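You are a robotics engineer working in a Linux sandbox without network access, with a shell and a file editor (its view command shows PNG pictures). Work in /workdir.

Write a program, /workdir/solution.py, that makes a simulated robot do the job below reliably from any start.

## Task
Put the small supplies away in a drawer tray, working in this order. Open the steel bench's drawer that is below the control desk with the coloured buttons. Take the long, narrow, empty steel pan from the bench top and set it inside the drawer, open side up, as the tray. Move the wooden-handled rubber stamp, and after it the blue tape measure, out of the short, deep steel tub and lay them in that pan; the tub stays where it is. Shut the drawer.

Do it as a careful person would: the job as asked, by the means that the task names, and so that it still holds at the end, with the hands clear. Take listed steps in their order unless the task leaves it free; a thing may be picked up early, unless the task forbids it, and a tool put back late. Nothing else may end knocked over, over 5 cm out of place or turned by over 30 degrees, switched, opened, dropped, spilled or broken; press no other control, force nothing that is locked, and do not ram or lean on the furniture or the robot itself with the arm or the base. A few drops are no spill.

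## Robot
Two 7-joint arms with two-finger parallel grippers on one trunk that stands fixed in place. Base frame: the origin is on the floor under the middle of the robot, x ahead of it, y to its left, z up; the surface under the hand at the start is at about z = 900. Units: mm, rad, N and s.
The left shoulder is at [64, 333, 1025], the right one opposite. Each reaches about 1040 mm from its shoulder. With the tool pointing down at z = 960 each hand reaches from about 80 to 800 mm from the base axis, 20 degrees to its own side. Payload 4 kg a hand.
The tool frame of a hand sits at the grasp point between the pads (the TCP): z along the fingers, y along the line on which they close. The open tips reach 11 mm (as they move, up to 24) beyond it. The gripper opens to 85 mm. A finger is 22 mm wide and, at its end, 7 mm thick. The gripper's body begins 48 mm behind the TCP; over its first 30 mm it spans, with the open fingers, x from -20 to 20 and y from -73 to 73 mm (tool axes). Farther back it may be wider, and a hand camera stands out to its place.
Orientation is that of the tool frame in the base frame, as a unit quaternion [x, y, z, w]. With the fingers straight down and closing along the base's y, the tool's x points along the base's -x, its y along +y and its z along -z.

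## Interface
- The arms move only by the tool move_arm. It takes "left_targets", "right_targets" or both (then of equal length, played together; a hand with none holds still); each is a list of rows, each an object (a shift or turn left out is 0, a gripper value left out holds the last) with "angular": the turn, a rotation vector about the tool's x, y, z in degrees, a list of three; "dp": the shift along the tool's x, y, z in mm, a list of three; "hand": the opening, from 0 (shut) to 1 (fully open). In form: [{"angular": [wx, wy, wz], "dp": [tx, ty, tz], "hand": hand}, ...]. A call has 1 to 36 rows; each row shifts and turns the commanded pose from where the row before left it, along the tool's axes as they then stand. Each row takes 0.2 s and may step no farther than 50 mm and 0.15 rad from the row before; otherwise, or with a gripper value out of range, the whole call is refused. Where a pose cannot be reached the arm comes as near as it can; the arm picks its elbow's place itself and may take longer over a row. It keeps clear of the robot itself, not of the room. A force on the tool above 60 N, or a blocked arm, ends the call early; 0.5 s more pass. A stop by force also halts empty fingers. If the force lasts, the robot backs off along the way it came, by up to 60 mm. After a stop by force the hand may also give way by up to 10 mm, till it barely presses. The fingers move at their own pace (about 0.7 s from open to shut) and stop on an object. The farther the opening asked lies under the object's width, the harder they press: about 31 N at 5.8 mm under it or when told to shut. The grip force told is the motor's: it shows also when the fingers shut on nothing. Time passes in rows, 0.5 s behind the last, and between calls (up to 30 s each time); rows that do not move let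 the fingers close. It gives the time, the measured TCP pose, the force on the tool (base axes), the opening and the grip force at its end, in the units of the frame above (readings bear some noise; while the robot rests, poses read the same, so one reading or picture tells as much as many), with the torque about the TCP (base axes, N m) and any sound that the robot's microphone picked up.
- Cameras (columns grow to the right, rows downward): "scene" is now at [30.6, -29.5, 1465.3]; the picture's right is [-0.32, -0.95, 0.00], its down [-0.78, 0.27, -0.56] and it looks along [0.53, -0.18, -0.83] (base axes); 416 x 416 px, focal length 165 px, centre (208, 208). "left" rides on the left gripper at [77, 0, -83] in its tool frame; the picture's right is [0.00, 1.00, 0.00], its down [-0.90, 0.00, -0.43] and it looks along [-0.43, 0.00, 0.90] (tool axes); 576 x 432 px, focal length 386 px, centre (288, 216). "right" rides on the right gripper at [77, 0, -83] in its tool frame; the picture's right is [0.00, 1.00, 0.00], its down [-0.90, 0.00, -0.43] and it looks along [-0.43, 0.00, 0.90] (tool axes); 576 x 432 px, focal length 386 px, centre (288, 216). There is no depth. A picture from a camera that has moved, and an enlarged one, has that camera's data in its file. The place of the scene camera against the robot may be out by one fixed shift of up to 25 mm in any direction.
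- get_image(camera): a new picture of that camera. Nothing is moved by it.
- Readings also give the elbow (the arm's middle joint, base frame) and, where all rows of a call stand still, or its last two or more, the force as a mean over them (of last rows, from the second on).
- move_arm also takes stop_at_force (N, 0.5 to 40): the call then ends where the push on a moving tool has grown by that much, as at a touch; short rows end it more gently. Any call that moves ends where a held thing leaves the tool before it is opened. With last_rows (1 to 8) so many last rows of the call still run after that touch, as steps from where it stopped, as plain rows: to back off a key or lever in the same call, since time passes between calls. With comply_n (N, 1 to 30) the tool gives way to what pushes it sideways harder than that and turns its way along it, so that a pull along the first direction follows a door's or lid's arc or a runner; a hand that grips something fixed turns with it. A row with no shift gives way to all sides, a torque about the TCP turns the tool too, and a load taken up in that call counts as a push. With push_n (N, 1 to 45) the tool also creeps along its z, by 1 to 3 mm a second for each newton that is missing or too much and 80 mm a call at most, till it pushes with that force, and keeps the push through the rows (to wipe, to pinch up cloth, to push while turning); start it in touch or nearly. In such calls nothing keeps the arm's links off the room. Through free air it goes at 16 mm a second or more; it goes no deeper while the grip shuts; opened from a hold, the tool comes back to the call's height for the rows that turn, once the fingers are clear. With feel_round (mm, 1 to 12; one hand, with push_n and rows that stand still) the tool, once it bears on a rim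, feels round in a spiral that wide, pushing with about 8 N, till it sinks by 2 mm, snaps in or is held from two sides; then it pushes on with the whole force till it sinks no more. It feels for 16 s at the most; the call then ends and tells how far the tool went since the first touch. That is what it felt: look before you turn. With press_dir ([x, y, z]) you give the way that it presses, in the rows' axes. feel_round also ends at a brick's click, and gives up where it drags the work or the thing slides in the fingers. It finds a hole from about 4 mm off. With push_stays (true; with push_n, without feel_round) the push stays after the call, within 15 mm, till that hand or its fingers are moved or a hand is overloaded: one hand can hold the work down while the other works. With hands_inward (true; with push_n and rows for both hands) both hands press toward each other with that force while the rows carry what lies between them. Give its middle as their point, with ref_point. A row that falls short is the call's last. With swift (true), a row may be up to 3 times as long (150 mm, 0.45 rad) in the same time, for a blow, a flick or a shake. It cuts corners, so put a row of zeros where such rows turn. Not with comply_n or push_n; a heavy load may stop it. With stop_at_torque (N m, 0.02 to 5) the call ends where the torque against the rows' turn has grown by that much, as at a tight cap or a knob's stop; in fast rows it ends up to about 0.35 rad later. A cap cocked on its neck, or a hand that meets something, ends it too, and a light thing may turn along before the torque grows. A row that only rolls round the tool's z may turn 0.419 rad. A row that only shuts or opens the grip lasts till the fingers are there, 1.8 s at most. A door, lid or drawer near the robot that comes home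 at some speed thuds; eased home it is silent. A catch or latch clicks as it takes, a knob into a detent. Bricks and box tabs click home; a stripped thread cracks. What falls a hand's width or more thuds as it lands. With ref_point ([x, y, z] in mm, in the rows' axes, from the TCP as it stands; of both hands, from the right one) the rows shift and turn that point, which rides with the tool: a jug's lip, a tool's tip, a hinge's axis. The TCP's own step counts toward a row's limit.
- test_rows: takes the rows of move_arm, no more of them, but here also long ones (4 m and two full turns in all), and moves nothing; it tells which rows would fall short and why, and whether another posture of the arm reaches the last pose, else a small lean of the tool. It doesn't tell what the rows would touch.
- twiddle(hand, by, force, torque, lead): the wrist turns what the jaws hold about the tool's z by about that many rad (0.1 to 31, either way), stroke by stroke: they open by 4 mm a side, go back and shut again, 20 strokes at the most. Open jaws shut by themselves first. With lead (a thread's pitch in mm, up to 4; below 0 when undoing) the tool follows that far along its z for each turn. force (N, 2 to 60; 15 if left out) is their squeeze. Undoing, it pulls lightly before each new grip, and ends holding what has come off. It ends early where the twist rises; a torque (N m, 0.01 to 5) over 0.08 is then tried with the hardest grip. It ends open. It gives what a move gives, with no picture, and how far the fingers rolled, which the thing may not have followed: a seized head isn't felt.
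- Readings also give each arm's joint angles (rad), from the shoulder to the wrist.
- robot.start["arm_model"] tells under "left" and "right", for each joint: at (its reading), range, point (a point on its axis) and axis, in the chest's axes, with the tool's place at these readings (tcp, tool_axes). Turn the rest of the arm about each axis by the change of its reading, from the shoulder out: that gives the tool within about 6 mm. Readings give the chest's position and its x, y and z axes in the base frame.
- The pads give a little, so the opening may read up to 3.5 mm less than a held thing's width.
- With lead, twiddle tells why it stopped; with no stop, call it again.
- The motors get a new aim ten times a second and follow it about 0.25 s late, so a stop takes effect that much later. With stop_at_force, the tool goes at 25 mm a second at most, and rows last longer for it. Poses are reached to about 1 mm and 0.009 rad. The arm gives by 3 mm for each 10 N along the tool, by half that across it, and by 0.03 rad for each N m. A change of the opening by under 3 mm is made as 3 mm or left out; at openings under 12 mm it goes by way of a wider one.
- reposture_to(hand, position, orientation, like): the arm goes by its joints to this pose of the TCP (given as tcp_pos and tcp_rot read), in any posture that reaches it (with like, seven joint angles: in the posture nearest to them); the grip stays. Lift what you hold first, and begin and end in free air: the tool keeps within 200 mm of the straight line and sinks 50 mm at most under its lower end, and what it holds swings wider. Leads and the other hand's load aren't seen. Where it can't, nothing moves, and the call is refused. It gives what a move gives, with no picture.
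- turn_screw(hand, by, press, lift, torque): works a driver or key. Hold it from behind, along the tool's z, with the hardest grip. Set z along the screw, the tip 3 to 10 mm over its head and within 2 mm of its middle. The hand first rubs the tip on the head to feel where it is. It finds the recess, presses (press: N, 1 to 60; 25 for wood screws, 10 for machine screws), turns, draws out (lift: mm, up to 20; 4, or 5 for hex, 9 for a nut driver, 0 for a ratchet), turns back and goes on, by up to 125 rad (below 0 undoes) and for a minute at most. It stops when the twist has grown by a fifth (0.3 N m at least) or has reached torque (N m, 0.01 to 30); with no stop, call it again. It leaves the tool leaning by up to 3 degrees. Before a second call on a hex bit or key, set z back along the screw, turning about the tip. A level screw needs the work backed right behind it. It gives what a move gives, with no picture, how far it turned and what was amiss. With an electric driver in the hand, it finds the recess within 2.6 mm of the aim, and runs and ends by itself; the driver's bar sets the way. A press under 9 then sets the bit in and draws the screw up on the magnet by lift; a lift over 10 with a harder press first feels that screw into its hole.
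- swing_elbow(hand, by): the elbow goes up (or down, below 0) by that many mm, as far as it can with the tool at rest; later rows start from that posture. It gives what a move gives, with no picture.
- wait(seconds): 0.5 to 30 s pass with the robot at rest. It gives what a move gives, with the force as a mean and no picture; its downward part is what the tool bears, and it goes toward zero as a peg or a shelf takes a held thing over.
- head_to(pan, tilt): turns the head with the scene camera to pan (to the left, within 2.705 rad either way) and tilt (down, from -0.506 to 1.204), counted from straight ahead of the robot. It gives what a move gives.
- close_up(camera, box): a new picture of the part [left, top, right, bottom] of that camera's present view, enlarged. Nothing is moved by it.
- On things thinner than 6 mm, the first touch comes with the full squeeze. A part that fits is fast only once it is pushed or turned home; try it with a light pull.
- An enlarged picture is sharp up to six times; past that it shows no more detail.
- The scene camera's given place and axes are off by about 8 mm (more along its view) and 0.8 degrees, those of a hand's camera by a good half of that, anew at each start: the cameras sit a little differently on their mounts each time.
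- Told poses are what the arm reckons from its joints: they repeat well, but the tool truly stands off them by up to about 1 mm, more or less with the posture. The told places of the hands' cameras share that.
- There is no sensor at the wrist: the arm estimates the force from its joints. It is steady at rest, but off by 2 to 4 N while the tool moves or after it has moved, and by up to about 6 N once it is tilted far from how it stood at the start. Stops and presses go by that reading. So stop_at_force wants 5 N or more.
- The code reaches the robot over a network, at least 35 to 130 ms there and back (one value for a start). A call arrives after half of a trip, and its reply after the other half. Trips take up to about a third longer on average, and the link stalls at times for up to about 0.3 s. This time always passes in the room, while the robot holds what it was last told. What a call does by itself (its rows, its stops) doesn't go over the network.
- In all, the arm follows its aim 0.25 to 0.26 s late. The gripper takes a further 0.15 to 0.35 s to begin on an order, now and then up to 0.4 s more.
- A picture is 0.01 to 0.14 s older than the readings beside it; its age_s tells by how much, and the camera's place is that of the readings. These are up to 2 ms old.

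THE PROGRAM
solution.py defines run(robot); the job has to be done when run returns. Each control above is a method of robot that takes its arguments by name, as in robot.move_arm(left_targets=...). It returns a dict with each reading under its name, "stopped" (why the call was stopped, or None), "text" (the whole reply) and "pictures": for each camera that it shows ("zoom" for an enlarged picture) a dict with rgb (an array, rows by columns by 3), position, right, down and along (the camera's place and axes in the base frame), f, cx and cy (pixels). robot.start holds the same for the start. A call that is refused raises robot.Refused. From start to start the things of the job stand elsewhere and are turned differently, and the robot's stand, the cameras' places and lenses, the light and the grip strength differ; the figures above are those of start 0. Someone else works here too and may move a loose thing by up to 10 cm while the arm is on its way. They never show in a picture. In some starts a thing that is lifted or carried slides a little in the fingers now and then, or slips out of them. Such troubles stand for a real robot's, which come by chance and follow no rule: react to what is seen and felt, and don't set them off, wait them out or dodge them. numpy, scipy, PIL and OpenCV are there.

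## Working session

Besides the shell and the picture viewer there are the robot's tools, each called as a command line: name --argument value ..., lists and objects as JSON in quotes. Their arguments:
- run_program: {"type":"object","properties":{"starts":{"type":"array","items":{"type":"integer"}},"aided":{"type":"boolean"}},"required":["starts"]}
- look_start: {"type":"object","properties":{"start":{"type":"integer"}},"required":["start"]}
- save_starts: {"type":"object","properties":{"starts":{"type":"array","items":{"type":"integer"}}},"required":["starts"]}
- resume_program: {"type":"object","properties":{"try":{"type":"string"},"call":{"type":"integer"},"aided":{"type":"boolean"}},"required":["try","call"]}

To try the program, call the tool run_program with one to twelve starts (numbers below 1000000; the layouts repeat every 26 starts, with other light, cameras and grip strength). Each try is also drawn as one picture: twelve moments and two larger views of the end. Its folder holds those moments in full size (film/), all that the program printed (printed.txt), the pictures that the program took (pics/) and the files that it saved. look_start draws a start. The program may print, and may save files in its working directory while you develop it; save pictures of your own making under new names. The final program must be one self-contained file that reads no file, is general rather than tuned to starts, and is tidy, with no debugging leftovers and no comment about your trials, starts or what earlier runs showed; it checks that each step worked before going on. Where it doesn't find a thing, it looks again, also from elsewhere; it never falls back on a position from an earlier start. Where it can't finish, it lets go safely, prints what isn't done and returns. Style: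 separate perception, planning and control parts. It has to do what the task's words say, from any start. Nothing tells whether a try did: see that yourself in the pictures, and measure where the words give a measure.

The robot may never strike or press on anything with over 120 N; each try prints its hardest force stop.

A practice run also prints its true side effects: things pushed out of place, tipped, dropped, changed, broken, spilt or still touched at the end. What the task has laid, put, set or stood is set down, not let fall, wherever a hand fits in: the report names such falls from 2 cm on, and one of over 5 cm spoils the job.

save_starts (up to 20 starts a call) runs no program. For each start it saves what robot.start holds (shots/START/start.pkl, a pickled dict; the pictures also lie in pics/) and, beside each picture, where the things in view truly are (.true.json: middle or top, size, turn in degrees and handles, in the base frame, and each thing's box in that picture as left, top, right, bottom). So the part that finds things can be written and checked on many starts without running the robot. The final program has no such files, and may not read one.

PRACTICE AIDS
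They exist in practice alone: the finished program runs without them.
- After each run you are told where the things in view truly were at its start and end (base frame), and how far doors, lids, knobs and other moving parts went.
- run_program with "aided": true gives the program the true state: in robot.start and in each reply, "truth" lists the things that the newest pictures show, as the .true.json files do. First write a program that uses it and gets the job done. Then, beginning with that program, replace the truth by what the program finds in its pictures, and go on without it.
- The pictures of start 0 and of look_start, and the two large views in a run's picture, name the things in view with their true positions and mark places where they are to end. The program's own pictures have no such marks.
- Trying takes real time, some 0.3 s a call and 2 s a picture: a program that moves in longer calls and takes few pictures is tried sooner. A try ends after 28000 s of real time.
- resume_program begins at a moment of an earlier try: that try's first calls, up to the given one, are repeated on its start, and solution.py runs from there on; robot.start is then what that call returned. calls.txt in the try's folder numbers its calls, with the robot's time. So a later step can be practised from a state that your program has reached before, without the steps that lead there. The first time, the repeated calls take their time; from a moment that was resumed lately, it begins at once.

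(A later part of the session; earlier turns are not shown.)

```bash
cd /workdir && cat dev/p2_planning.py
```

```text
# ======================================================================================
# Planning
# ======================================================================================

FAR = 60.0              # clearances beyond this do not matter
LINK_RADIUS = 48.0
SHOULDER, ELBOW, WRIST, FLANGE = 1, 3, 5, 6
WRIST_BEHIND_TCP = 309.5
PARKED = np.array([-1.22, -0.15, 0.0, 1.5, 0.0, 1.79, 0.0])
TILTS = np.unique(np.outer((-1, 1), (0, 0.18, 0.33, 0.45, 0.53, 0.6, 0.68, 0.76)))
OTHER = {'left': 'right', 'right': 'left'}


# ---- What stands in the way: each solid is a function that gives the distance of points from it

def block(frame, *bounds):
    low, high = np.reshape(bounds, (3, 2)).T

    def distance(points):
        over = np.abs(to_local(frame, points) - (low + high) / 2) - (high - low) / 2
        return np.linalg.norm(np.maximum(over, 0), axis=-1) + np.minimum(over.max(axis=-1), 0)
    return distance


def from_segment(points, first, last):
    share = ((points - first) * (last - first)).sum(axis=-1) / np.square(last - first).sum(axis=-1)
    return np.linalg.norm(points - first - np.clip(share, 0, 1)[..., None] * (last - first), axis=-1)


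def rod(first, last, radius):
    return lambda points: from_segment(points, np.asarray(first, float), np.asarray(last, float)) - radius


def shell(vessel, frame):
    profile = np.array([(1, vessel.height - 3), (vessel.flange - 1, vessel.height - 1), (vessel.floor_inset, 3), (150, 3)])

    def distance(points):
        local = to_local(frame, points)
        section = np.stack([vessel.inset(local), local[..., 2]], -1)
        return np.min([from_segment(section, a, b) for a, b in zip(profile, profile[1:])], axis=0) - 1
    return distance


def solid(thing, frame):
    if isinstance(thing, Vessel):
        return shell(thing, frame)
    parts = [block(frame, *np.column_stack([corners.min(axis=0), corners.max(axis=0)]).ravel())
             for corners, kind in thing.parts if kind != LABEL]
    return lambda points: np.min([part(points) for part in parts], axis=0)


def is_low(frame):
    """Whether a thing in this pose is down in the drawer rather than on the bench."""
    return frame[2, 3] < BENCH_UNDERSIDE


@dataclass
class Scene:
    """What is known of the room: the bench's frame, how far the drawer is out, and where the things are."""
    bench: np.ndarray = None
    opening: float = 0.0
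    places: dict = field(default_factory=dict)
    rolls: list = field(default_factory=list)

    def drawer(self, opening=None):
        """The drawer's frame; it is the bench's frame when the drawer is shut."""
        return self.bench @ pose(place=(self.opening if opening is None else opening) * Y)

    def slide_to(self, opening):
        """Notes how far the drawer is out now; what lies in it goes along."""
        shift, self.opening = (opening - self.opening) * self.bench[:3, 1], opening
        self.places.update({thing: shifted(frame, shift) for thing, frame in self.places.items() if is_low(frame)})

    def note(self, thing, frame):
        """Notes where a thing is now; what lies in the pan goes along with it."""
        for supply in self.in_pan() if thing is PAN else ():
            self.places[supply] = shifted(self.places[supply], (frame - self.places[PAN])[:3, 3])
        self.places[thing] = frame

    def widest_opening(self):
        """How far the drawer can come out before its runners end or its front nears the robot."""
        slab, front = block(np.eye(4), *SLAB), np.linspace(-1, 1, 60)[:, None] * FRONT_HALF_WIDTH * X
        front = front + [0, FRONT_OUTSIDE, SLAB[5] - 10]
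        free = [d for d in np.arange(0, DRAWER_TRAVEL - 45) if slab(to_base(self.drawer(d), front)).min() > 7]
        return float(np.argmax(np.diff([*free, np.inf]) > 1)) if free else 0.0

    def supports(self, centre, reach):
        """A grid of spots round the centre on which a small thing could rest: in the vessels, the drawer or on the bench."""
        marks = np.arange(-reach, reach + 1, 6.0)
        spots = np.array([(centre[0] + x, centre[1] + y, 0) for x, y in product(marks, marks)])
        x, y, _ = to_local(self.bench, spots).T
        in_drawer = (np.abs(x) < DRAWER_HALF_WIDTH) & (y > BENCH_EDGE - 70) & (y < self.opening + FRONT_INSIDE)
        for a, b, _ in self.rolls:
            in_drawer &= np.hypot(x - a, y - self.opening - b) > ROLL_RADIUS
        spots = np.vstack([spots[(y < BENCH_EDGE) & (y > DESK[3])] + BENCH_Z * UP, spots[in_drawer] + DRAWER_FLOOR * UP])
        for vessel in {PAN, TUB} & set(self.places):
            local = to_local(self.places[vessel], spots)
            spots[(vessel.inset(local) > vessel.floor_inset) & (np.abs(local[:, 2]) < 10), 2] += vessel.floor_thickness
        return spots

    def in_pan(self):
        """The supplies that lie in the pan."""
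        corners = {supply: to_local(self.places[PAN], to_base(self.places[supply], supply.corners))
                   for supply in (STAMP, TAPE) if supply in self.places}
        return [supply for supply, local in corners.items()
                if PAN.inset(local.mean(axis=0)) > PAN.floor_inset and -10 < local[:, 2].min() < 25]

    def bench_top(self):
        return block(self.bench, BENCH_RIGHT_END, 2000, -1500, BENCH_EDGE, BENCH_UNDERSIDE, BENCH_Z)

    def furniture(self):
        if self.bench is None:
            return [lambda points: np.minimum(points[..., 2] - 1060, 800 - np.linalg.norm(points[..., :2], axis=-1))]
        return [self.bench_top(), block(self.bench, *DESK), block(self.bench, *CASE), block(self.bench, *CASE_FLAPS),
                block(self.bench, 330, 2000, -1500, BENCH_EDGE - 20, BENCH_Z, BENCH_Z + 90)]

    def drawer_solids(self):
        if self.bench is None:
            return []
        frame, half = self.drawer(), DRAWER_HALF_WIDTH
        handle = to_base(frame, [(-90, FRONT_OUTSIDE, BAR_Z), (-90, 0, BAR_Z), (90, 0, BAR_Z), (90, FRONT_OUTSIDE, BAR_Z)])
        return [block(frame, -FRONT_HALF_WIDTH, FRONT_HALF_WIDTH, FRONT_INSIDE, FRONT_OUTSIDE, 715, FRONT_TOP),
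                block(frame, -half, half, -560, FRONT_INSIDE, 715, DRAWER_FLOOR),
                block(frame, half, half + 15, -560, FRONT_INSIDE, 715, FRONT_TOP),
                block(frame, -half - 15, -half, -560, FRONT_INSIDE, 715, FRONT_TOP),
                *(rod(first, last, BAR_THICKNESS / 2) for first, last in zip(handle, handle[1:])),
                *(block(frame, x - ROLL_RADIUS, x + ROLL_RADIUS, y - ROLL_RADIUS, y + ROLL_RADIUS, 715, top)
                  for x, y, top in self.rolls)]

    def solids(self, without=None):
        """All that is in the way, but for one thing or, given DRAWER, the drawer with what is in it."""
        things = [solid(thing, frame) for thing, frame in self.places.items()
                  if thing is not without and not (without is DRAWER and is_low(frame))]
        return self.furniture() + things + ([] if without is DRAWER else self.drawer_solids())

    def solids_on_routes(self):
        """The same with a layer on the bench as high as its loose things, wherever they may be by now."""
        if self.bench is None:
            return self.solids()
        return self.solids() + [block(self.bench, BENCH_RIGHT_END, 2000, -1500, BENCH_EDGE - 30, BENCH_Z, BENCH_Z + 82)]


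def clearance(solids, points, radii):
    """The least gap between each set of balls (... x balls x 3) and the solids."""
    return np.minimum(np.min([(distance(points) - radii).min(axis=-1) for distance in solids], axis=0), FAR)


def tightness(gaps):
    """What it costs to pass something this closely."""
    return 0.3 * np.maximum(9 - gaps, 0)


@cache
def hand_balls(opening, spacing):
    """Balls (x, y, z, radius) in the tool frame that cover the hand; those of the fingers are points on their skin."""
    half, tip = opening / 2, fingertip(opening)
    skin = [(half, tip - 30), (half, tip), (half + 7, tip), (half + 12, tip - 6), (half + 12, tip - 35),
            (half + 31, tip - 41), (half + 35, tip - 49), (62 + 7 * opening / WIDEST, -76)]
    marks = np.vstack([resample(skin, spacing)[0], skin[1:]])
    balls = [(across * (11 if z > tip - 37 else 14), way * y, z, 0)
             for (y, z), across, way in product(marks, (-1, 0, 1) if spacing < 10 else (-1, 1), (-1, 1))]
    balls += [(0, y, -72, 24) for y in (-44, -22, 0, 22, 44)] + [(0, 0, z, 42) for z in (-110, -135, -160)]
    balls += [(83, y, -99, 21) for y in (-11, 11)] + [(55, 0, -105, 18), (-40, 0, -92, 17), (-40, 0, -110, 17)]
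    return np.array(balls + [(62, y, -142, 27) for y in (-25, 0, 25)], float)


def load_balls(thing, hold):
    """Points on a held thing (hold is its pose in the tool frame), but for those near what it stands on."""
    if isinstance(thing, Vessel):
        rings = thing.ring(0, thing.height), thing.ring(thing.flange, thing.height - 8), thing.ring(thing.floor_inset - 3, 12)
        points = np.vstack([resample(ring, 22)[0] for ring in rings])
    else:
        points = thing.corners[::2]
    return np.column_stack([to_base(hold, points), np.zeros(len(points))])


def placed(balls, tools):
    """The balls' middles for each of these tool poses."""
    return balls[..., :3] @ np.swapaxes(tools[..., :3, :3], -1, -2) + tools[..., None, :3, 3]


# ---- The arms

class Kinematics:
    """Forward and inverse kinematics of one arm, for many postures at once."""

    def __init__(self, start, side):
        model = start['arm_model'][side]
        chest, axes = np.array(start['chest position']), np.array(start['chest axes'])
        self.at = np.array(model['at'])
        self.low, self.high = np.array(model['range']).T
        self.points = chest + np.array(model['point']) @ axes
        self.axes = np.array([unit(axis) for axis in np.array(model['axis']) @ axes])
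        self.tool = pose(Rotation.from_matrix((np.array(model['tool_axes']) @ axes).T).as_matrix(),
                         chest + np.array(model['tcp']) @ axes)
        self.skews = np.array([np.cross(np.eye(3), axis) for axis in self.axes])

    def forward(self, postures):
        """Tool poses, joint points and joint axes of these postures."""
        angles = np.atleast_2d(postures) - self.at
        frames = np.tile(np.eye(4), (len(angles), 1, 1))
        points, axes = np.empty((2, len(angles), 7, 3))
        for joint, skew in enumerate(self.skews):
            rot, angle = frames[:, :3, :3], angles[:, joint, None, None]
            points[:, joint], axes[:, joint] = rot @ self.points[joint] + frames[:, :3, 3], rot @ self.axes[joint]
            frames[:, :3, :3] = rot @ (np.eye(3) + np.sin(angle) * skew + (1 - np.cos(angle)) * (skew @ skew))
            frames[:, :3, 3] = points[:, joint] - frames[:, :3, :3] @ self.points[joint]
        return frames @ self.tool, points, axes

    def solve(self, postures, tools, rounds, margin):
        """Damped least squares from these postures to these tool poses; also tells which of them arrived."""
        low, high = self.low + margin, self.high - margin
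        for step in range(rounds + 1):
            now, points, axes = self.forward(postures)
            spin = Rotation.from_matrix(tools[..., :3, :3] @ now[:, :3, :3].transpose(0, 2, 1)).as_rotvec()
            error = np.hstack([(tools[..., :3, 3] - now[:, :3, 3]) / 300, spin])
            size = np.linalg.norm(error, axis=1)
            if step == rounds or size.max() < 1e-3:
                return postures, size < 4e-3
            slopes = np.concatenate([np.cross(axes, now[:, None, :3, 3] - points) / 300, axes], axis=2)
            for _ in range(2):
                gram = slopes.transpose(0, 2, 1) @ slopes + (1e-4 + 0.05 * size[:, None, None] ** 2) * np.eye(6)
                change = (slopes @ np.linalg.solve(gram, error[..., None]))[..., 0]
                stuck = ((postures <= low) & (change < 0)) | ((postures >= high) & (change > 0))
                if not stuck.any():
                    break
                slopes = slopes * ~stuck[..., None]
            change *= np.minimum(1, 0.5 / np.maximum(np.abs(change).max(axis=1, keepdims=True), 1e-9))
            postures = np.clip(postures + change, low, high)

    def leeway(self, postures):
        return np.minimum(postures - self.low, self.high - postures).min(axis=-1)

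    def apart(self, first, second):
        """How far any joint or corner of the hand lies between two postures."""
        tools, joints, _ = self.forward(np.array([first, second]))
        points = np.hstack([joints, placed(100 * np.eye(3), tools)])
        return np.linalg.norm(points[0] - points[1], axis=1).max()

    def stretch(self, tools):
        """Distance from the shoulder to the wrist for these tool poses."""
        return np.linalg.norm(tools[..., :3, 3] - WRIST_BEHIND_TCP * tools[..., :3, 2] - self.points[SHOULDER], axis=-1)

    def clearance(self, postures, solids, balls):
        """The least gap of the links and of these balls on the tool from the solids and from the upper arm."""
        tools, joints, _ = self.forward(postures)
        links = [np.linspace(joints[:, a], joints[:, b], count, axis=1)[:, skip:]
                 for a, b, count, skip in ((SHOULDER, ELBOW, 7, 3), (ELBOW, WRIST, 6, 1), (WRIST, FLANGE, 4, 1))]
        least = clearance(solids, np.hstack(links), LINK_RADIUS)
        upper_arm = rod(joints[:, None, SHOULDER], joints[:, None, ELBOW], LINK_RADIUS)
        return np.minimum(least, clearance([*solids, upper_arm], placed(balls, tools), balls[..., 3]))


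@dataclass
class Hold:
    """A tool pose in a thing's frame, with the opening to come with and the width that is gripped."""
    tool: np.ndarray
    opening: float
    width: float
    cost: float


@dataclass
class Stroke:
    """Tool poses to pass through in straight moves. The hand holds something from `grip` to `release`."""
    poses: list
    cost: float
    opening: float = WIDEST
    width: float = 0.0
    grip: int = 0
    release: int = 0
    hold: np.ndarray = None
    load: np.ndarray = None

    @property
    def parting(self):
        """The opening with which the hand lets go."""
        return min(self.width + 20, self.opening)


@dataclass
class Plan:
    side: str
    stroke: Stroke
    posture: np.ndarray
    cost: float


class Planner:
    """Picks the arm, the posture and the stroke for a step, and finds routes between postures."""
    LEAST_GAP = 1.5

    def __init__(self, start, scene):
        self.arms = {side: Kinematics(start, side) for side in SIDES}
        self.scene = scene
        self.random = np.random.default_rng(0)

    def body(self, side, other_posture=PARKED):
        """The robot's own solids as one arm meets them."""
        tools, joints, _ = self.arms[OTHER[side]].forward(other_posture)
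        chain = [joints[0, SHOULDER], joints[0, ELBOW], joints[0, WRIST], tools[0, :3, 3]]
        return [block(np.eye(4), *SLAB), rod((0, 0, 700), (0, 0, 1400), 35), rod((0, 0, 1420), (10, 0, 1480), 75),
                *(rod(arm.points[SHOULDER] - 300 * UP, arm.points[SHOULDER], 52) for arm in self.arms.values()),
< truncated lines 306-374 >
...s) + 10)
                fine &= (gaps[alive] > 12) & (leeway[alive] > 0.05) & (np.abs(now - before).max(axis=1) < 0.6)
                now, alive = now[fine], alive[fine]
        costs[alive] = 8 * np.maximum(0.35 - leeway[alive], 0) + 0.03 * np.maximum(45 - gaps[alive], 0)
        return firsts, costs

    def plans(self, strokes, postures, handled=None):
        """Ways to make one of the strokes, cheapest first."""
        queue = []
        for side in SIDES if strokes else ():
            strains = self.strain(side, np.array([stroke.poses for stroke in strokes]))
            change = 0.12 * np.abs(postures[OTHER[side]] - PARKED).sum()
            queue += [(stroke.cost + strain + change, side, stroke)
                      for stroke, strain in zip(strokes, strains) if np.isfinite(strain)]
        queue.sort(key=lambda item: item[0])
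        found, gaps, batches = [], {}, 0
        while queue and not (found and (batches >= 3 or min(plan.cost for plan in found) < queue[0][0] + 0.6)):
            batch = []
            while queue and len(batch) < 20:
                cost, side, stroke = queue.pop(0)
                if id(stroke) not in gaps:
                    rough = self.hand_gap(stroke, handled, 1000)
                    gaps[id(stroke)] = rough if rough < self.LEAST_GAP else self.hand_gap(stroke, handled, 12)
                if gaps[id(stroke)] >= self.LEAST_GAP:
                    batch.append((cost + tightness(gaps[id(stroke)]), side, stroke))
            for side in SIDES:
                found += self.postured([item for item in batch if item[1] == side], postures[side])
            batches += bool(found)
        return sorted(found, key=lambda plan: plan.cost)

    def postured(self, items, posture):
        """The best posture in which to begin each of these strokes of one arm."""
        if not items:
            return []
        side, count = items[0][1], 14
        seeds = self.random.uniform([-3, -1.2, -3, 0.4, -3, -2, -3], [3, 1.2, 3, 2.2, 3, 2, 3], (len(items), count, 7))
        seeds[:, 1:count // 2] = 0.6 * posture + 0.4 * seeds[:, 1:count // 2]
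        seeds[:, 0] = posture
        strokes = [stroke for _, _, stroke in items for _ in range(count)]
        firsts, costs = self.follow(side, strokes, seeds.reshape(-1, 7))
        costs = (costs + 0.12 * np.abs(firsts - posture).sum(axis=1)).reshape(-1, count)
        return [Plan(side, stroke, firsts[i * count + costs[i].argmin()], cost + costs[i].min())
                for i, (cost, _, stroke) in enumerate(items) if np.isfinite(costs[i].min())]

    def route(self, side, postures, goal, balls):
        """Postures that lead to the goal in straight joint moves, clear of everything; None if none are found."""
        arm, start = self.arms[side], postures[side]
        solids = self.scene.solids_on_routes() + self.body(side, postures[OTHER[side]])
        ends = np.array([start, goal])
        end_tools, end_gaps = arm.forward(ends)[0], np.minimum(arm.clearance(ends, solids, balls), 12) - 2

        def free(path):
            away = np.linalg.norm(arm.forward(path)[0][:, None, :3, 3] - end_tools[:, :3, 3], axis=-1)
            return arm.clearance(path, solids, balls) >= np.minimum((end_gaps + 0.2 * away).min(axis=1), 35)

        raised = [arm.solve(ends, np.array([shifted(tool, rise * UP) for tool in end_tools]), 12, 0.05)[0]
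                  for rise in (70, 160)]
        mixes = np.linspace(start, goal, 160) + self.random.normal(size=(160, 7)) * np.tile([[0.25], [0.6]], (80, 1))
        nodes = np.clip(np.vstack([*raised, PARKED, mixes]), arm.low + 0.05, arm.high - 0.05)
        nodes = np.vstack([ends, nodes[free(nodes)]])
        lengths, passed = np.linalg.norm(nodes[:, None] - nodes, axis=-1) ** 1.1 + 0.5, set()
        for _ in range(150):
            before, path = dijkstra(lengths, indices=1, return_predecessors=True)[1], [0]
            while path[-1] > 1 or len(path) == 1:
                path.append(before[path[-1]])
            if path[-1] < 0:
                break
            for a, b in set(zip(path, path[1:])) - passed:
                if not free(np.linspace(nodes[a], nodes[b], int(np.abs(nodes[a] - nodes[b]).max() / 0.05) + 2)).all():
                    lengths[a, b] = lengths[b, a] = np.inf
                    break
                passed.add((a, b))
            else:
                return nodes[path]
        return None


# ---- Strokes

def headings(count):
    return [turn(UP, 2 * np.pi * i / count) for i in range(count)]


def look_strokes(spot, distance, spread, apart_from, slant):
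    """Poses in which a hand's camera looks down on a spot at about this slant (a turn), away from earlier views."""
    strokes = []
    for lean, around in [(0, np.eye(3)), *product((0.22 * spread, 0.44 * spread), headings(8))]:
        along = slant @ around @ turn(Y, lean) @ -UP
        for heading, nearer in product(headings(8), (1.0, 0.8)):
            place = spot - nearer * distance * along
            if all(np.linalg.norm(place - other) > 0.3 * distance for other in apart_from):
                rot = tool_axes(along, heading @ Y) @ CAMERA_AXES
                strokes.append(Stroke([pose(rot, place - rot @ CAMERA_PLACE)], 4 * lean + 5 * (1 - nearer)))
    return strokes


def slide_strokes(scene, target):
    """Takes the drawer's handle from above and in front, and slides the drawer to the target or part of the way."""
    strokes, drawer, whole = [], scene.drawer(), target - scene.opening
    for short, tilt, swivel, offset, flip in product((0, 25, 60, abs(whole) / 2), (0.35, 0.55, 0.72, 0.9, 1.1),
                                                     (0, -0.35, 0.35), (0, -40, 40), (1, -1)):
        if short and short > abs(whole) - 20:
            continue
        closing = turn(X, -tilt) @ Y
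        pointing = turn(closing, swivel) @ turn(X, -tilt) @ -UP
        grasp = drawer @ pose(tool_axes(pointing, flip * closing), np.array([offset, 0, BAR_Z]) - 4 * pointing)
        end = shifted(grasp, (whole - np.sign(whole) * short) * drawer[:3, 1])
        cost = 1.5 * abs(tilt - 0.6) + 1.5 * abs(swivel) + abs(offset) / 100 + short / (14 if target else 6)
        strokes.append(Stroke([backed(grasp, 65), grasp, end, backed(end, 65)], cost, 34.0, BAR_THICKNESS, 1, 2))
    return strokes


def pan_holds():
    """Holds astride the pan's wall and leaning with it, so that the pan hangs level."""
    holds, slope = [], turn(Y, 0.32)
    for quarter, swivel, flip in product(range(4), (0, -0.25, 0.25, -0.45, 0.45, -0.6, 0.6, -0.75, 0.75, -0.95, 0.95), (1, -1)):
        depth = 30 if abs(swivel) < 0.5 else 30 - 36 * (abs(swivel) - 0.45)
        rim = np.array([(PAN.width if quarter % 2 else PAN.length) / 2 - 7, 0, PAN.height])
        tool = pose(tool_axes(slope @ turn(X, swivel) @ -UP, flip * slope @ X), rim + depth * slope @ -UP)
        cost = 2 * abs(swivel) + 0.2 * (30 - depth) + 0.5 * (quarter % 2)
        holds += [Hold(upright(0, 0, 0, quarter * np.pi / 2) @ tool, opening, 13.0, cost + (50 - opening) / 10)
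                  for opening in (50.0, 34.0)]
    return holds


def supply_holds(supply, frame):
    """Holds on a supply from above; those deep in the fingers, central and upright cost least."""
    holds, up = [], frame[2, :3]
    for pinch in supply.pinches:
        if abs(pinch.closing @ up) > 0.5 or ((supply.corners - pinch.spot) @ up).max() > 40:
            continue
        above = unit(up - pinch.closing * (pinch.closing @ up))
        aside = np.cross(above, pinch.closing)
        shares = [(0, 0), (0.5, 0), (1, 0), (0.4, 0.4), (0.4, -0.4), (0.7, 0.7), (0.7, -0.7)]
        offsets = np.unique((shares @ np.array([above, aside]) * pinch.slack).round(), axis=0)
        for tilt, flip in product(TILTS, (1, -1)):
            axes = tool_axes(turn(pinch.closing, tilt) @ -above, flip * pinch.closing)
            for offset, back, play in product(offsets, (0, 0.35, 0.7), (16, 8)):
                place = pinch.spot + offset - back * fingertip(pinch.width) * axes[:, 2]
                cost = (pinch.cost + 1.5 * abs(tilt) + 0.8 * (axes[:, 0] @ up < -0.1) + 0.04 * abs(offset @ above)
                        + 0.08 * abs(offset @ aside) + 2.5 * back ** 2 + 0.08 * (16 - play))
                holds.append(Hold(pose(axes, place), min(pinch.width + play, WIDEST), pinch.width, cost))
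    return holds


def lifted(thing, frame, level):
    """A thing's pose with its bottom raised to a level; a supply that is far out leans in, which spares reach."""
    rise = max(level - thing.bottom(frame), 2)
    lean = np.clip(np.linalg.norm(frame[:2, 3]) - 650, 0, 220) * rise / 80000 if isinstance(thing, Supply) else 0
    leaning = pose(turn(unit(np.cross(frame[:3, 3], UP)), lean) @ frame[:3, :3], frame[:3, 3])
    return shifted(leaning, (thing.bottom(frame) + rise - thing.bottom(leaning)) * UP)


def carried(thing, start, goal, level, spin):
    """Poses of a thing that is lifted to a level, carried and turned by `spin` about the vertical, and lowered."""
    path = [pose(turn(UP, (share - 1) * spin) @ goal[:3, :3], (1 - share) * start[:3, 3] + share * goal[:3, 3])
            for share in (1 / 3, 2 / 3, 1)]
    return np.array([start, *(lifted(thing, frame, level) for frame in (start, *path)), goal])


def spin_between(start, goal):
    """The turn about the vertical that brings one pose nearest to another."""
    change = goal[:3, :3] @ start[:3, :3].T
    return np.arctan2(change[1, 0] - change[0, 1], change[0, 0] + change[1, 1])


def carry_strokes(thing, start, holds, goals, levels):
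    """Strokes that take a thing from the start and set it down at one of the goals."""
    strokes = []
    paths = [(carried(thing, start, goal, level, spin), goal_cost + level_cost + 0.35 * abs(spin))
             for (goal, goal_cost), (level, level_cost) in product(goals, levels)
             for spin in spin_between(start, goal) + np.array([0, 2, -2]) * np.pi if abs(spin) < 3.7]
    for hold in holds:
        in_hand = np.linalg.inv(hold.tool)
        load = load_balls(thing, in_hand)
        load = load[to_base(start @ hold.tool, load[:, :3])[:, 2] > thing.bottom(start) + 10]
        for path, cost in paths:
            poses = list(path @ hold.tool)
            away = [backed(poses[-1], 45), shifted(backed(poses[-1], 45), 50 * UP)]
            lead = [shifted(backed(poses[0], 55), 40 * UP), backed(poses[0], 55)]
            strokes.append(Stroke(lead + poses + away, hold.cost + cost, hold.opening, hold.width, len(lead),
                                  len(lead) + len(poses) - 1, in_hand, load))
    return strokes


def pan_goals(scene):
    """Poses of the pan on the drawer's floor, lengthwise along the front and in the longest free stretch."""
    spare, goals = scene.opening + FRONT_INSIDE - BENCH_EDGE - PAN.width, []
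    for behind_front, depth_cost in {min(spare / 2, 30): 0, max(spare - 18, spare / 2): 0.6}.items():
        y = FRONT_INSIDE - behind_front - PAN.width / 2
        taken = sorted([(-DRAWER_HALF_WIDTH,) * 2, (DRAWER_HALF_WIDTH,) * 2,
                        *((a - ROLL_RADIUS, a + ROLL_RADIUS) for a, b, _ in scene.rolls
                          if abs(b - y) < PAN.width / 2 + ROLL_RADIUS + 10)])
        first, last = max(((a[1], b[0]) for a, b in zip(taken, taken[1:])), key=lambda span: span[1] - span[0])
        slack = max(last - first - PAN.length, 0) / 2
        goals += [(scene.drawer() @ upright((first + last) / 2 + share * slack, y, DRAWER_FLOOR, yaw), depth_cost + abs(share))
                  for share, yaw in product((0, -0.45, 0.45), (0, np.pi))]
    return goals


def awkwardness(scene, frame):
    """How badly the pan stands on the bench for being taken to the drawer."""
    return 1.5 * abs(frame[:3, 0] @ scene.bench[:3, 1]) + abs(np.linalg.norm(frame[:2, 3]) - 640) / 80


def handier_pan_places(scene):
    """Poses of the pan on the bench, with room round them, in which it stands better than now."""
    start, rim, solids, places = scene.places[PAN], resample(PAN.ring(0, PAN.height), 20)[0], scene.solids(PAN), []
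    yaws = yaw_of(start) - yaw_of(scene.bench), *np.arange(12) * np.pi / 6
    for x, y, yaw in product(range(-330, 1, 55), (-120, -165, -210), yaws):
        frame = scene.bench @ upright(x, y, BENCH_Z, yaw)
        on_bench = to_local(scene.bench, to_base(frame, rim))[:, 1].max() < BENCH_EDGE
        better = awkwardness(scene, frame) < awkwardness(scene, start) - 0.3
        if on_bench and better and clearance(solids, to_base(frame, rim), 0) > 35:
            places.append((frame, 2 * awkwardness(scene, frame)))
    return sorted(places, key=lambda place: place[1])[:60]


def supply_poses(supply, frame, vessel_frame, spots):
    """Poses of a supply at these spots of a vessel's floor, turned every way, on the side that it has downward now."""
    rest = turn(UP, yaw_of(vessel_frame)) @ max(supply.rests, key=lambda rest: rest[2] @ frame[2, :3])
    return [supply.resting(heading @ rest, *to_base(vessel_frame, (x, y, PAN.floor_thickness)))
            for (x, y), heading in product(spots, headings(8))]


def spots_in_pan(scene):
    """Two spots of the pan's floor for the supplies; they lie toward the front if the bench overhangs the pan."""
    pan = scene.places[PAN]
    out = to_local(scene.bench, pan[:3, 3])[1] - BENCH_EDGE
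    aside = np.clip(65 - out, 0, 28) * np.sign(pan[:3, 1] @ scene.bench[:3, 1])
    return (-52, aside), (52, aside)


def pan_plans(planner, postures):
    """Plans that take the pan into the drawer or, where that is hard, to a handier place on the bench."""
    holds, levels = pan_holds(), [(BENCH_Z + 35, 0), (BENCH_Z + TUB.height + 18, 1.2)]
    direct = planner.carries(PAN, holds, pan_goals(planner.scene), levels, postures)
    if direct and direct[0].cost < 7:
        return direct
    return planner.carries(PAN, holds, handier_pan_places(planner.scene), levels, postures) or direct


def supply_plans(planner, postures, supply):
    """Plans that take a supply into the pan or, where it is hard to get at, shift it to the middle of the tub."""
    start, tub = planner.scene.places[supply], planner.scene.places[TUB]
    holds = supply_holds(supply, start)
    level = DRAWER_FLOOR + PAN.height + 20 if is_low(start) else BENCH_Z + TUB.height + 10
    goals = supply_poses(supply, start, planner.scene.places[PAN], spots_in_pan(planner.scene))
    direct = planner.carries(supply, holds, [(goal, 0.6 * (i % 2)) for i, goal in enumerate(goals)], [(level, 0)], postures)
    if direct and direct[0].cost < 7.5 or TUB.inset(to_local(tub, supply.middle(start))) < 0 or is_low(start):
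        return direct
    worst = planner.hold_costs(holds, supply, start, level).min() - 1
    goals = [(goal, cost) for goal in supply_poses(supply, start, tub, ((0, 0), (15, -15)))
             if (cost := planner.hold_costs(holds, supply, goal, level).min()) < worst]
    return planner.carries(supply, holds, goals, [(supply.bottom(start), 0)], postures) or direct
```

```bash
cd /workdir && sed -n 300,380p dev/p2_planning.py
```

```text
    def body(self, side, other_posture=PARKED):
        """The robot's own solids as one arm meets them."""
        tools, joints, _ = self.arms[OTHER[side]].forward(other_posture)
        chain = [joints[0, SHOULDER], joints[0, ELBOW], joints[0, WRIST], tools[0, :3, 3]]
        return [block(np.eye(4), *SLAB), rod((0, 0, 700), (0, 0, 1400), 35), rod((0, 0, 1420), (10, 0, 1480), 75),
                *(rod(arm.points[SHOULDER] - 300 * UP, arm.points[SHOULDER], 52) for arm in self.arms.values()),
                *(rod(first, last, radius) for first, last, radius in zip(chain, chain[1:], (55, 55, 75)))]

    def strain(self, side, tools):
        """What it costs an arm to be stretched or folded as far as these runs of tool poses need."""
        stretch = self.arms[side].stretch(tools)
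        least, most = stretch.min(axis=-1), stretch.max(axis=-1)
        cost = 0.03 * (np.maximum(most - 690, 0) + np.maximum(340 - least, 0))
        return np.where((least > 262) & (most < 729), cost, np.inf)

    def hold_costs(self, holds, thing, frame, level):
        """What each hold costs on a thing in this pose: the hand needs room, and an arm has to lift it to the level."""
        frames = np.array([frame, lifted(thing, frame, level)])
        runs = frames @ np.array([hold.tool for hold in holds])[:, None]
        costs = [hold.cost for hold in holds] + np.min([self.strain(side, runs) for side in SIDES], axis=0)
        costs[np.argsort(costs)[3000:]] = np.inf
        solids = self.scene.solids(thing if isinstance(thing, Supply) else None)
        solids = [distance for distance in solids if distance(frame[:3, 3] + 100 * UP) < 260]
        openings = np.array([hold.opening for hold in holds])
        for opening, (back, spacing) in product(set(openings), ((0, 100), (0, 6), (15, 6), (35, 6))):
            chosen, balls = np.isfinite(costs) & (openings == opening), hand_balls(opening, spacing)
            if chosen.any():
                gaps = clearance(solids, placed(balls - [0, 0, back, 0], runs[chosen, 0]), balls[:, 3])
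                costs[chosen] += np.where(gaps < self.LEAST_GAP, np.inf, (back == 0) * tightness(gaps) / 2)
        return costs

    def carries(self, thing, holds, goals, levels, postures):
        """Plans that take a thing, by one of the best of these holds, to one of the goals."""
        start = self.scene.places[thing]
        costs = self.hold_costs(holds, thing, start, levels[0][0])
        holds = [holds[i] for i in np.argsort(costs)[:100] if np.isfinite(costs[i])]
        return self.plans(carry_strokes(thing, start, holds, goals, levels), postures, thing)

    def hand_gap(self, stroke, handled, step):
        """The least gap that the hand and its load keep along a stroke, tried at steps of this length."""
        poses, around, others = np.array(stroke.poses), self.scene.solids(), self.scene.solids(handled)
        slab = [block(np.eye(4), *SLAB)]

        def least(first, last, solids, balls):
            legs = (between(poses[i:i + 1], poses[i + 1:i + 2], step, step / 150)[:, 0] for i in range(first, last))
            return clearance(solids + slab, placed(balls, np.vstack([poses[first:first + 1], *legs])), balls[:, 3]).min()

        empty = hand_balls(stroke.opening, 6)
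        if stroke.release == 0:
            return least(0, len(poses) - 1, around, empty)
        gaps = [least(0, stroke.grip, others if isinstance(handled, Supply) else around, empty) if stroke.grip else FAR,
                least(stroke.release, len(poses) - 1, others, hand_balls(stroke.parting, 6))]
        if min(gaps) >= self.LEAST_GAP:
            gaps.append(least(stroke.grip, stroke.release, others, hand_balls(stroke.width, 12)))
            if stroke.load is not None:
                gaps += [least(stroke.grip, stroke.grip + 1, [self.scene.bench_top()], stroke.load),
                         least(stroke.grip + 1, stroke.release, others, stroke.load)]
        return min(gaps)

    def follow(self, side, strokes, seeds):
        """Runs the arm through each stroke from its seed posture: the first postures, and what each costs."""
        arm, poses = self.arms[side], np.array([stroke.poses for stroke in strokes])
        solids = self.scene.furniture() + self.body(side)
        firsts, fine = arm.solve(seeds, poses[:, 0], 30, 0.1)
        costs, alive = np.full(len(seeds), np.inf), np.nonzero(fine)[0]
        now, leeway, gaps = firsts[alive], arm.leeway(firsts), np.full(len(seeds), FAR)
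        balls = hand_balls(WIDEST, 100)[-14:]
        for leg in range(poses.shape[1]):
            for tools in between(poses[:, max(leg - 1, 0)], poses[:, leg], 45, 0.16):
                if len(alive) == 0:
                    return firsts, costs
                before = now
                now, fine = arm.solve(now, tools[alive], 5, 0.02)
                leeway[alive] = np.minimum(leeway[alive], arm.leeway(now))
                gaps[alive] = np.minimum(gaps[alive], arm.clearance(now, solids, balls) + 10)
                fine &= (gaps[alive] > 12) & (leeway[alive] > 0.05) & (np.abs(now - before).max(axis=1) < 0.6)
                now, alive = now[fine], alive[fine]
        costs[alive] = 8 * np.maximum(0.35 - leeway[alive], 0) + 0.03 * np.maximum(45 - gaps[alive], 0)
        return firsts, costs

    def plans(self, strokes, postures, handled=None):
```

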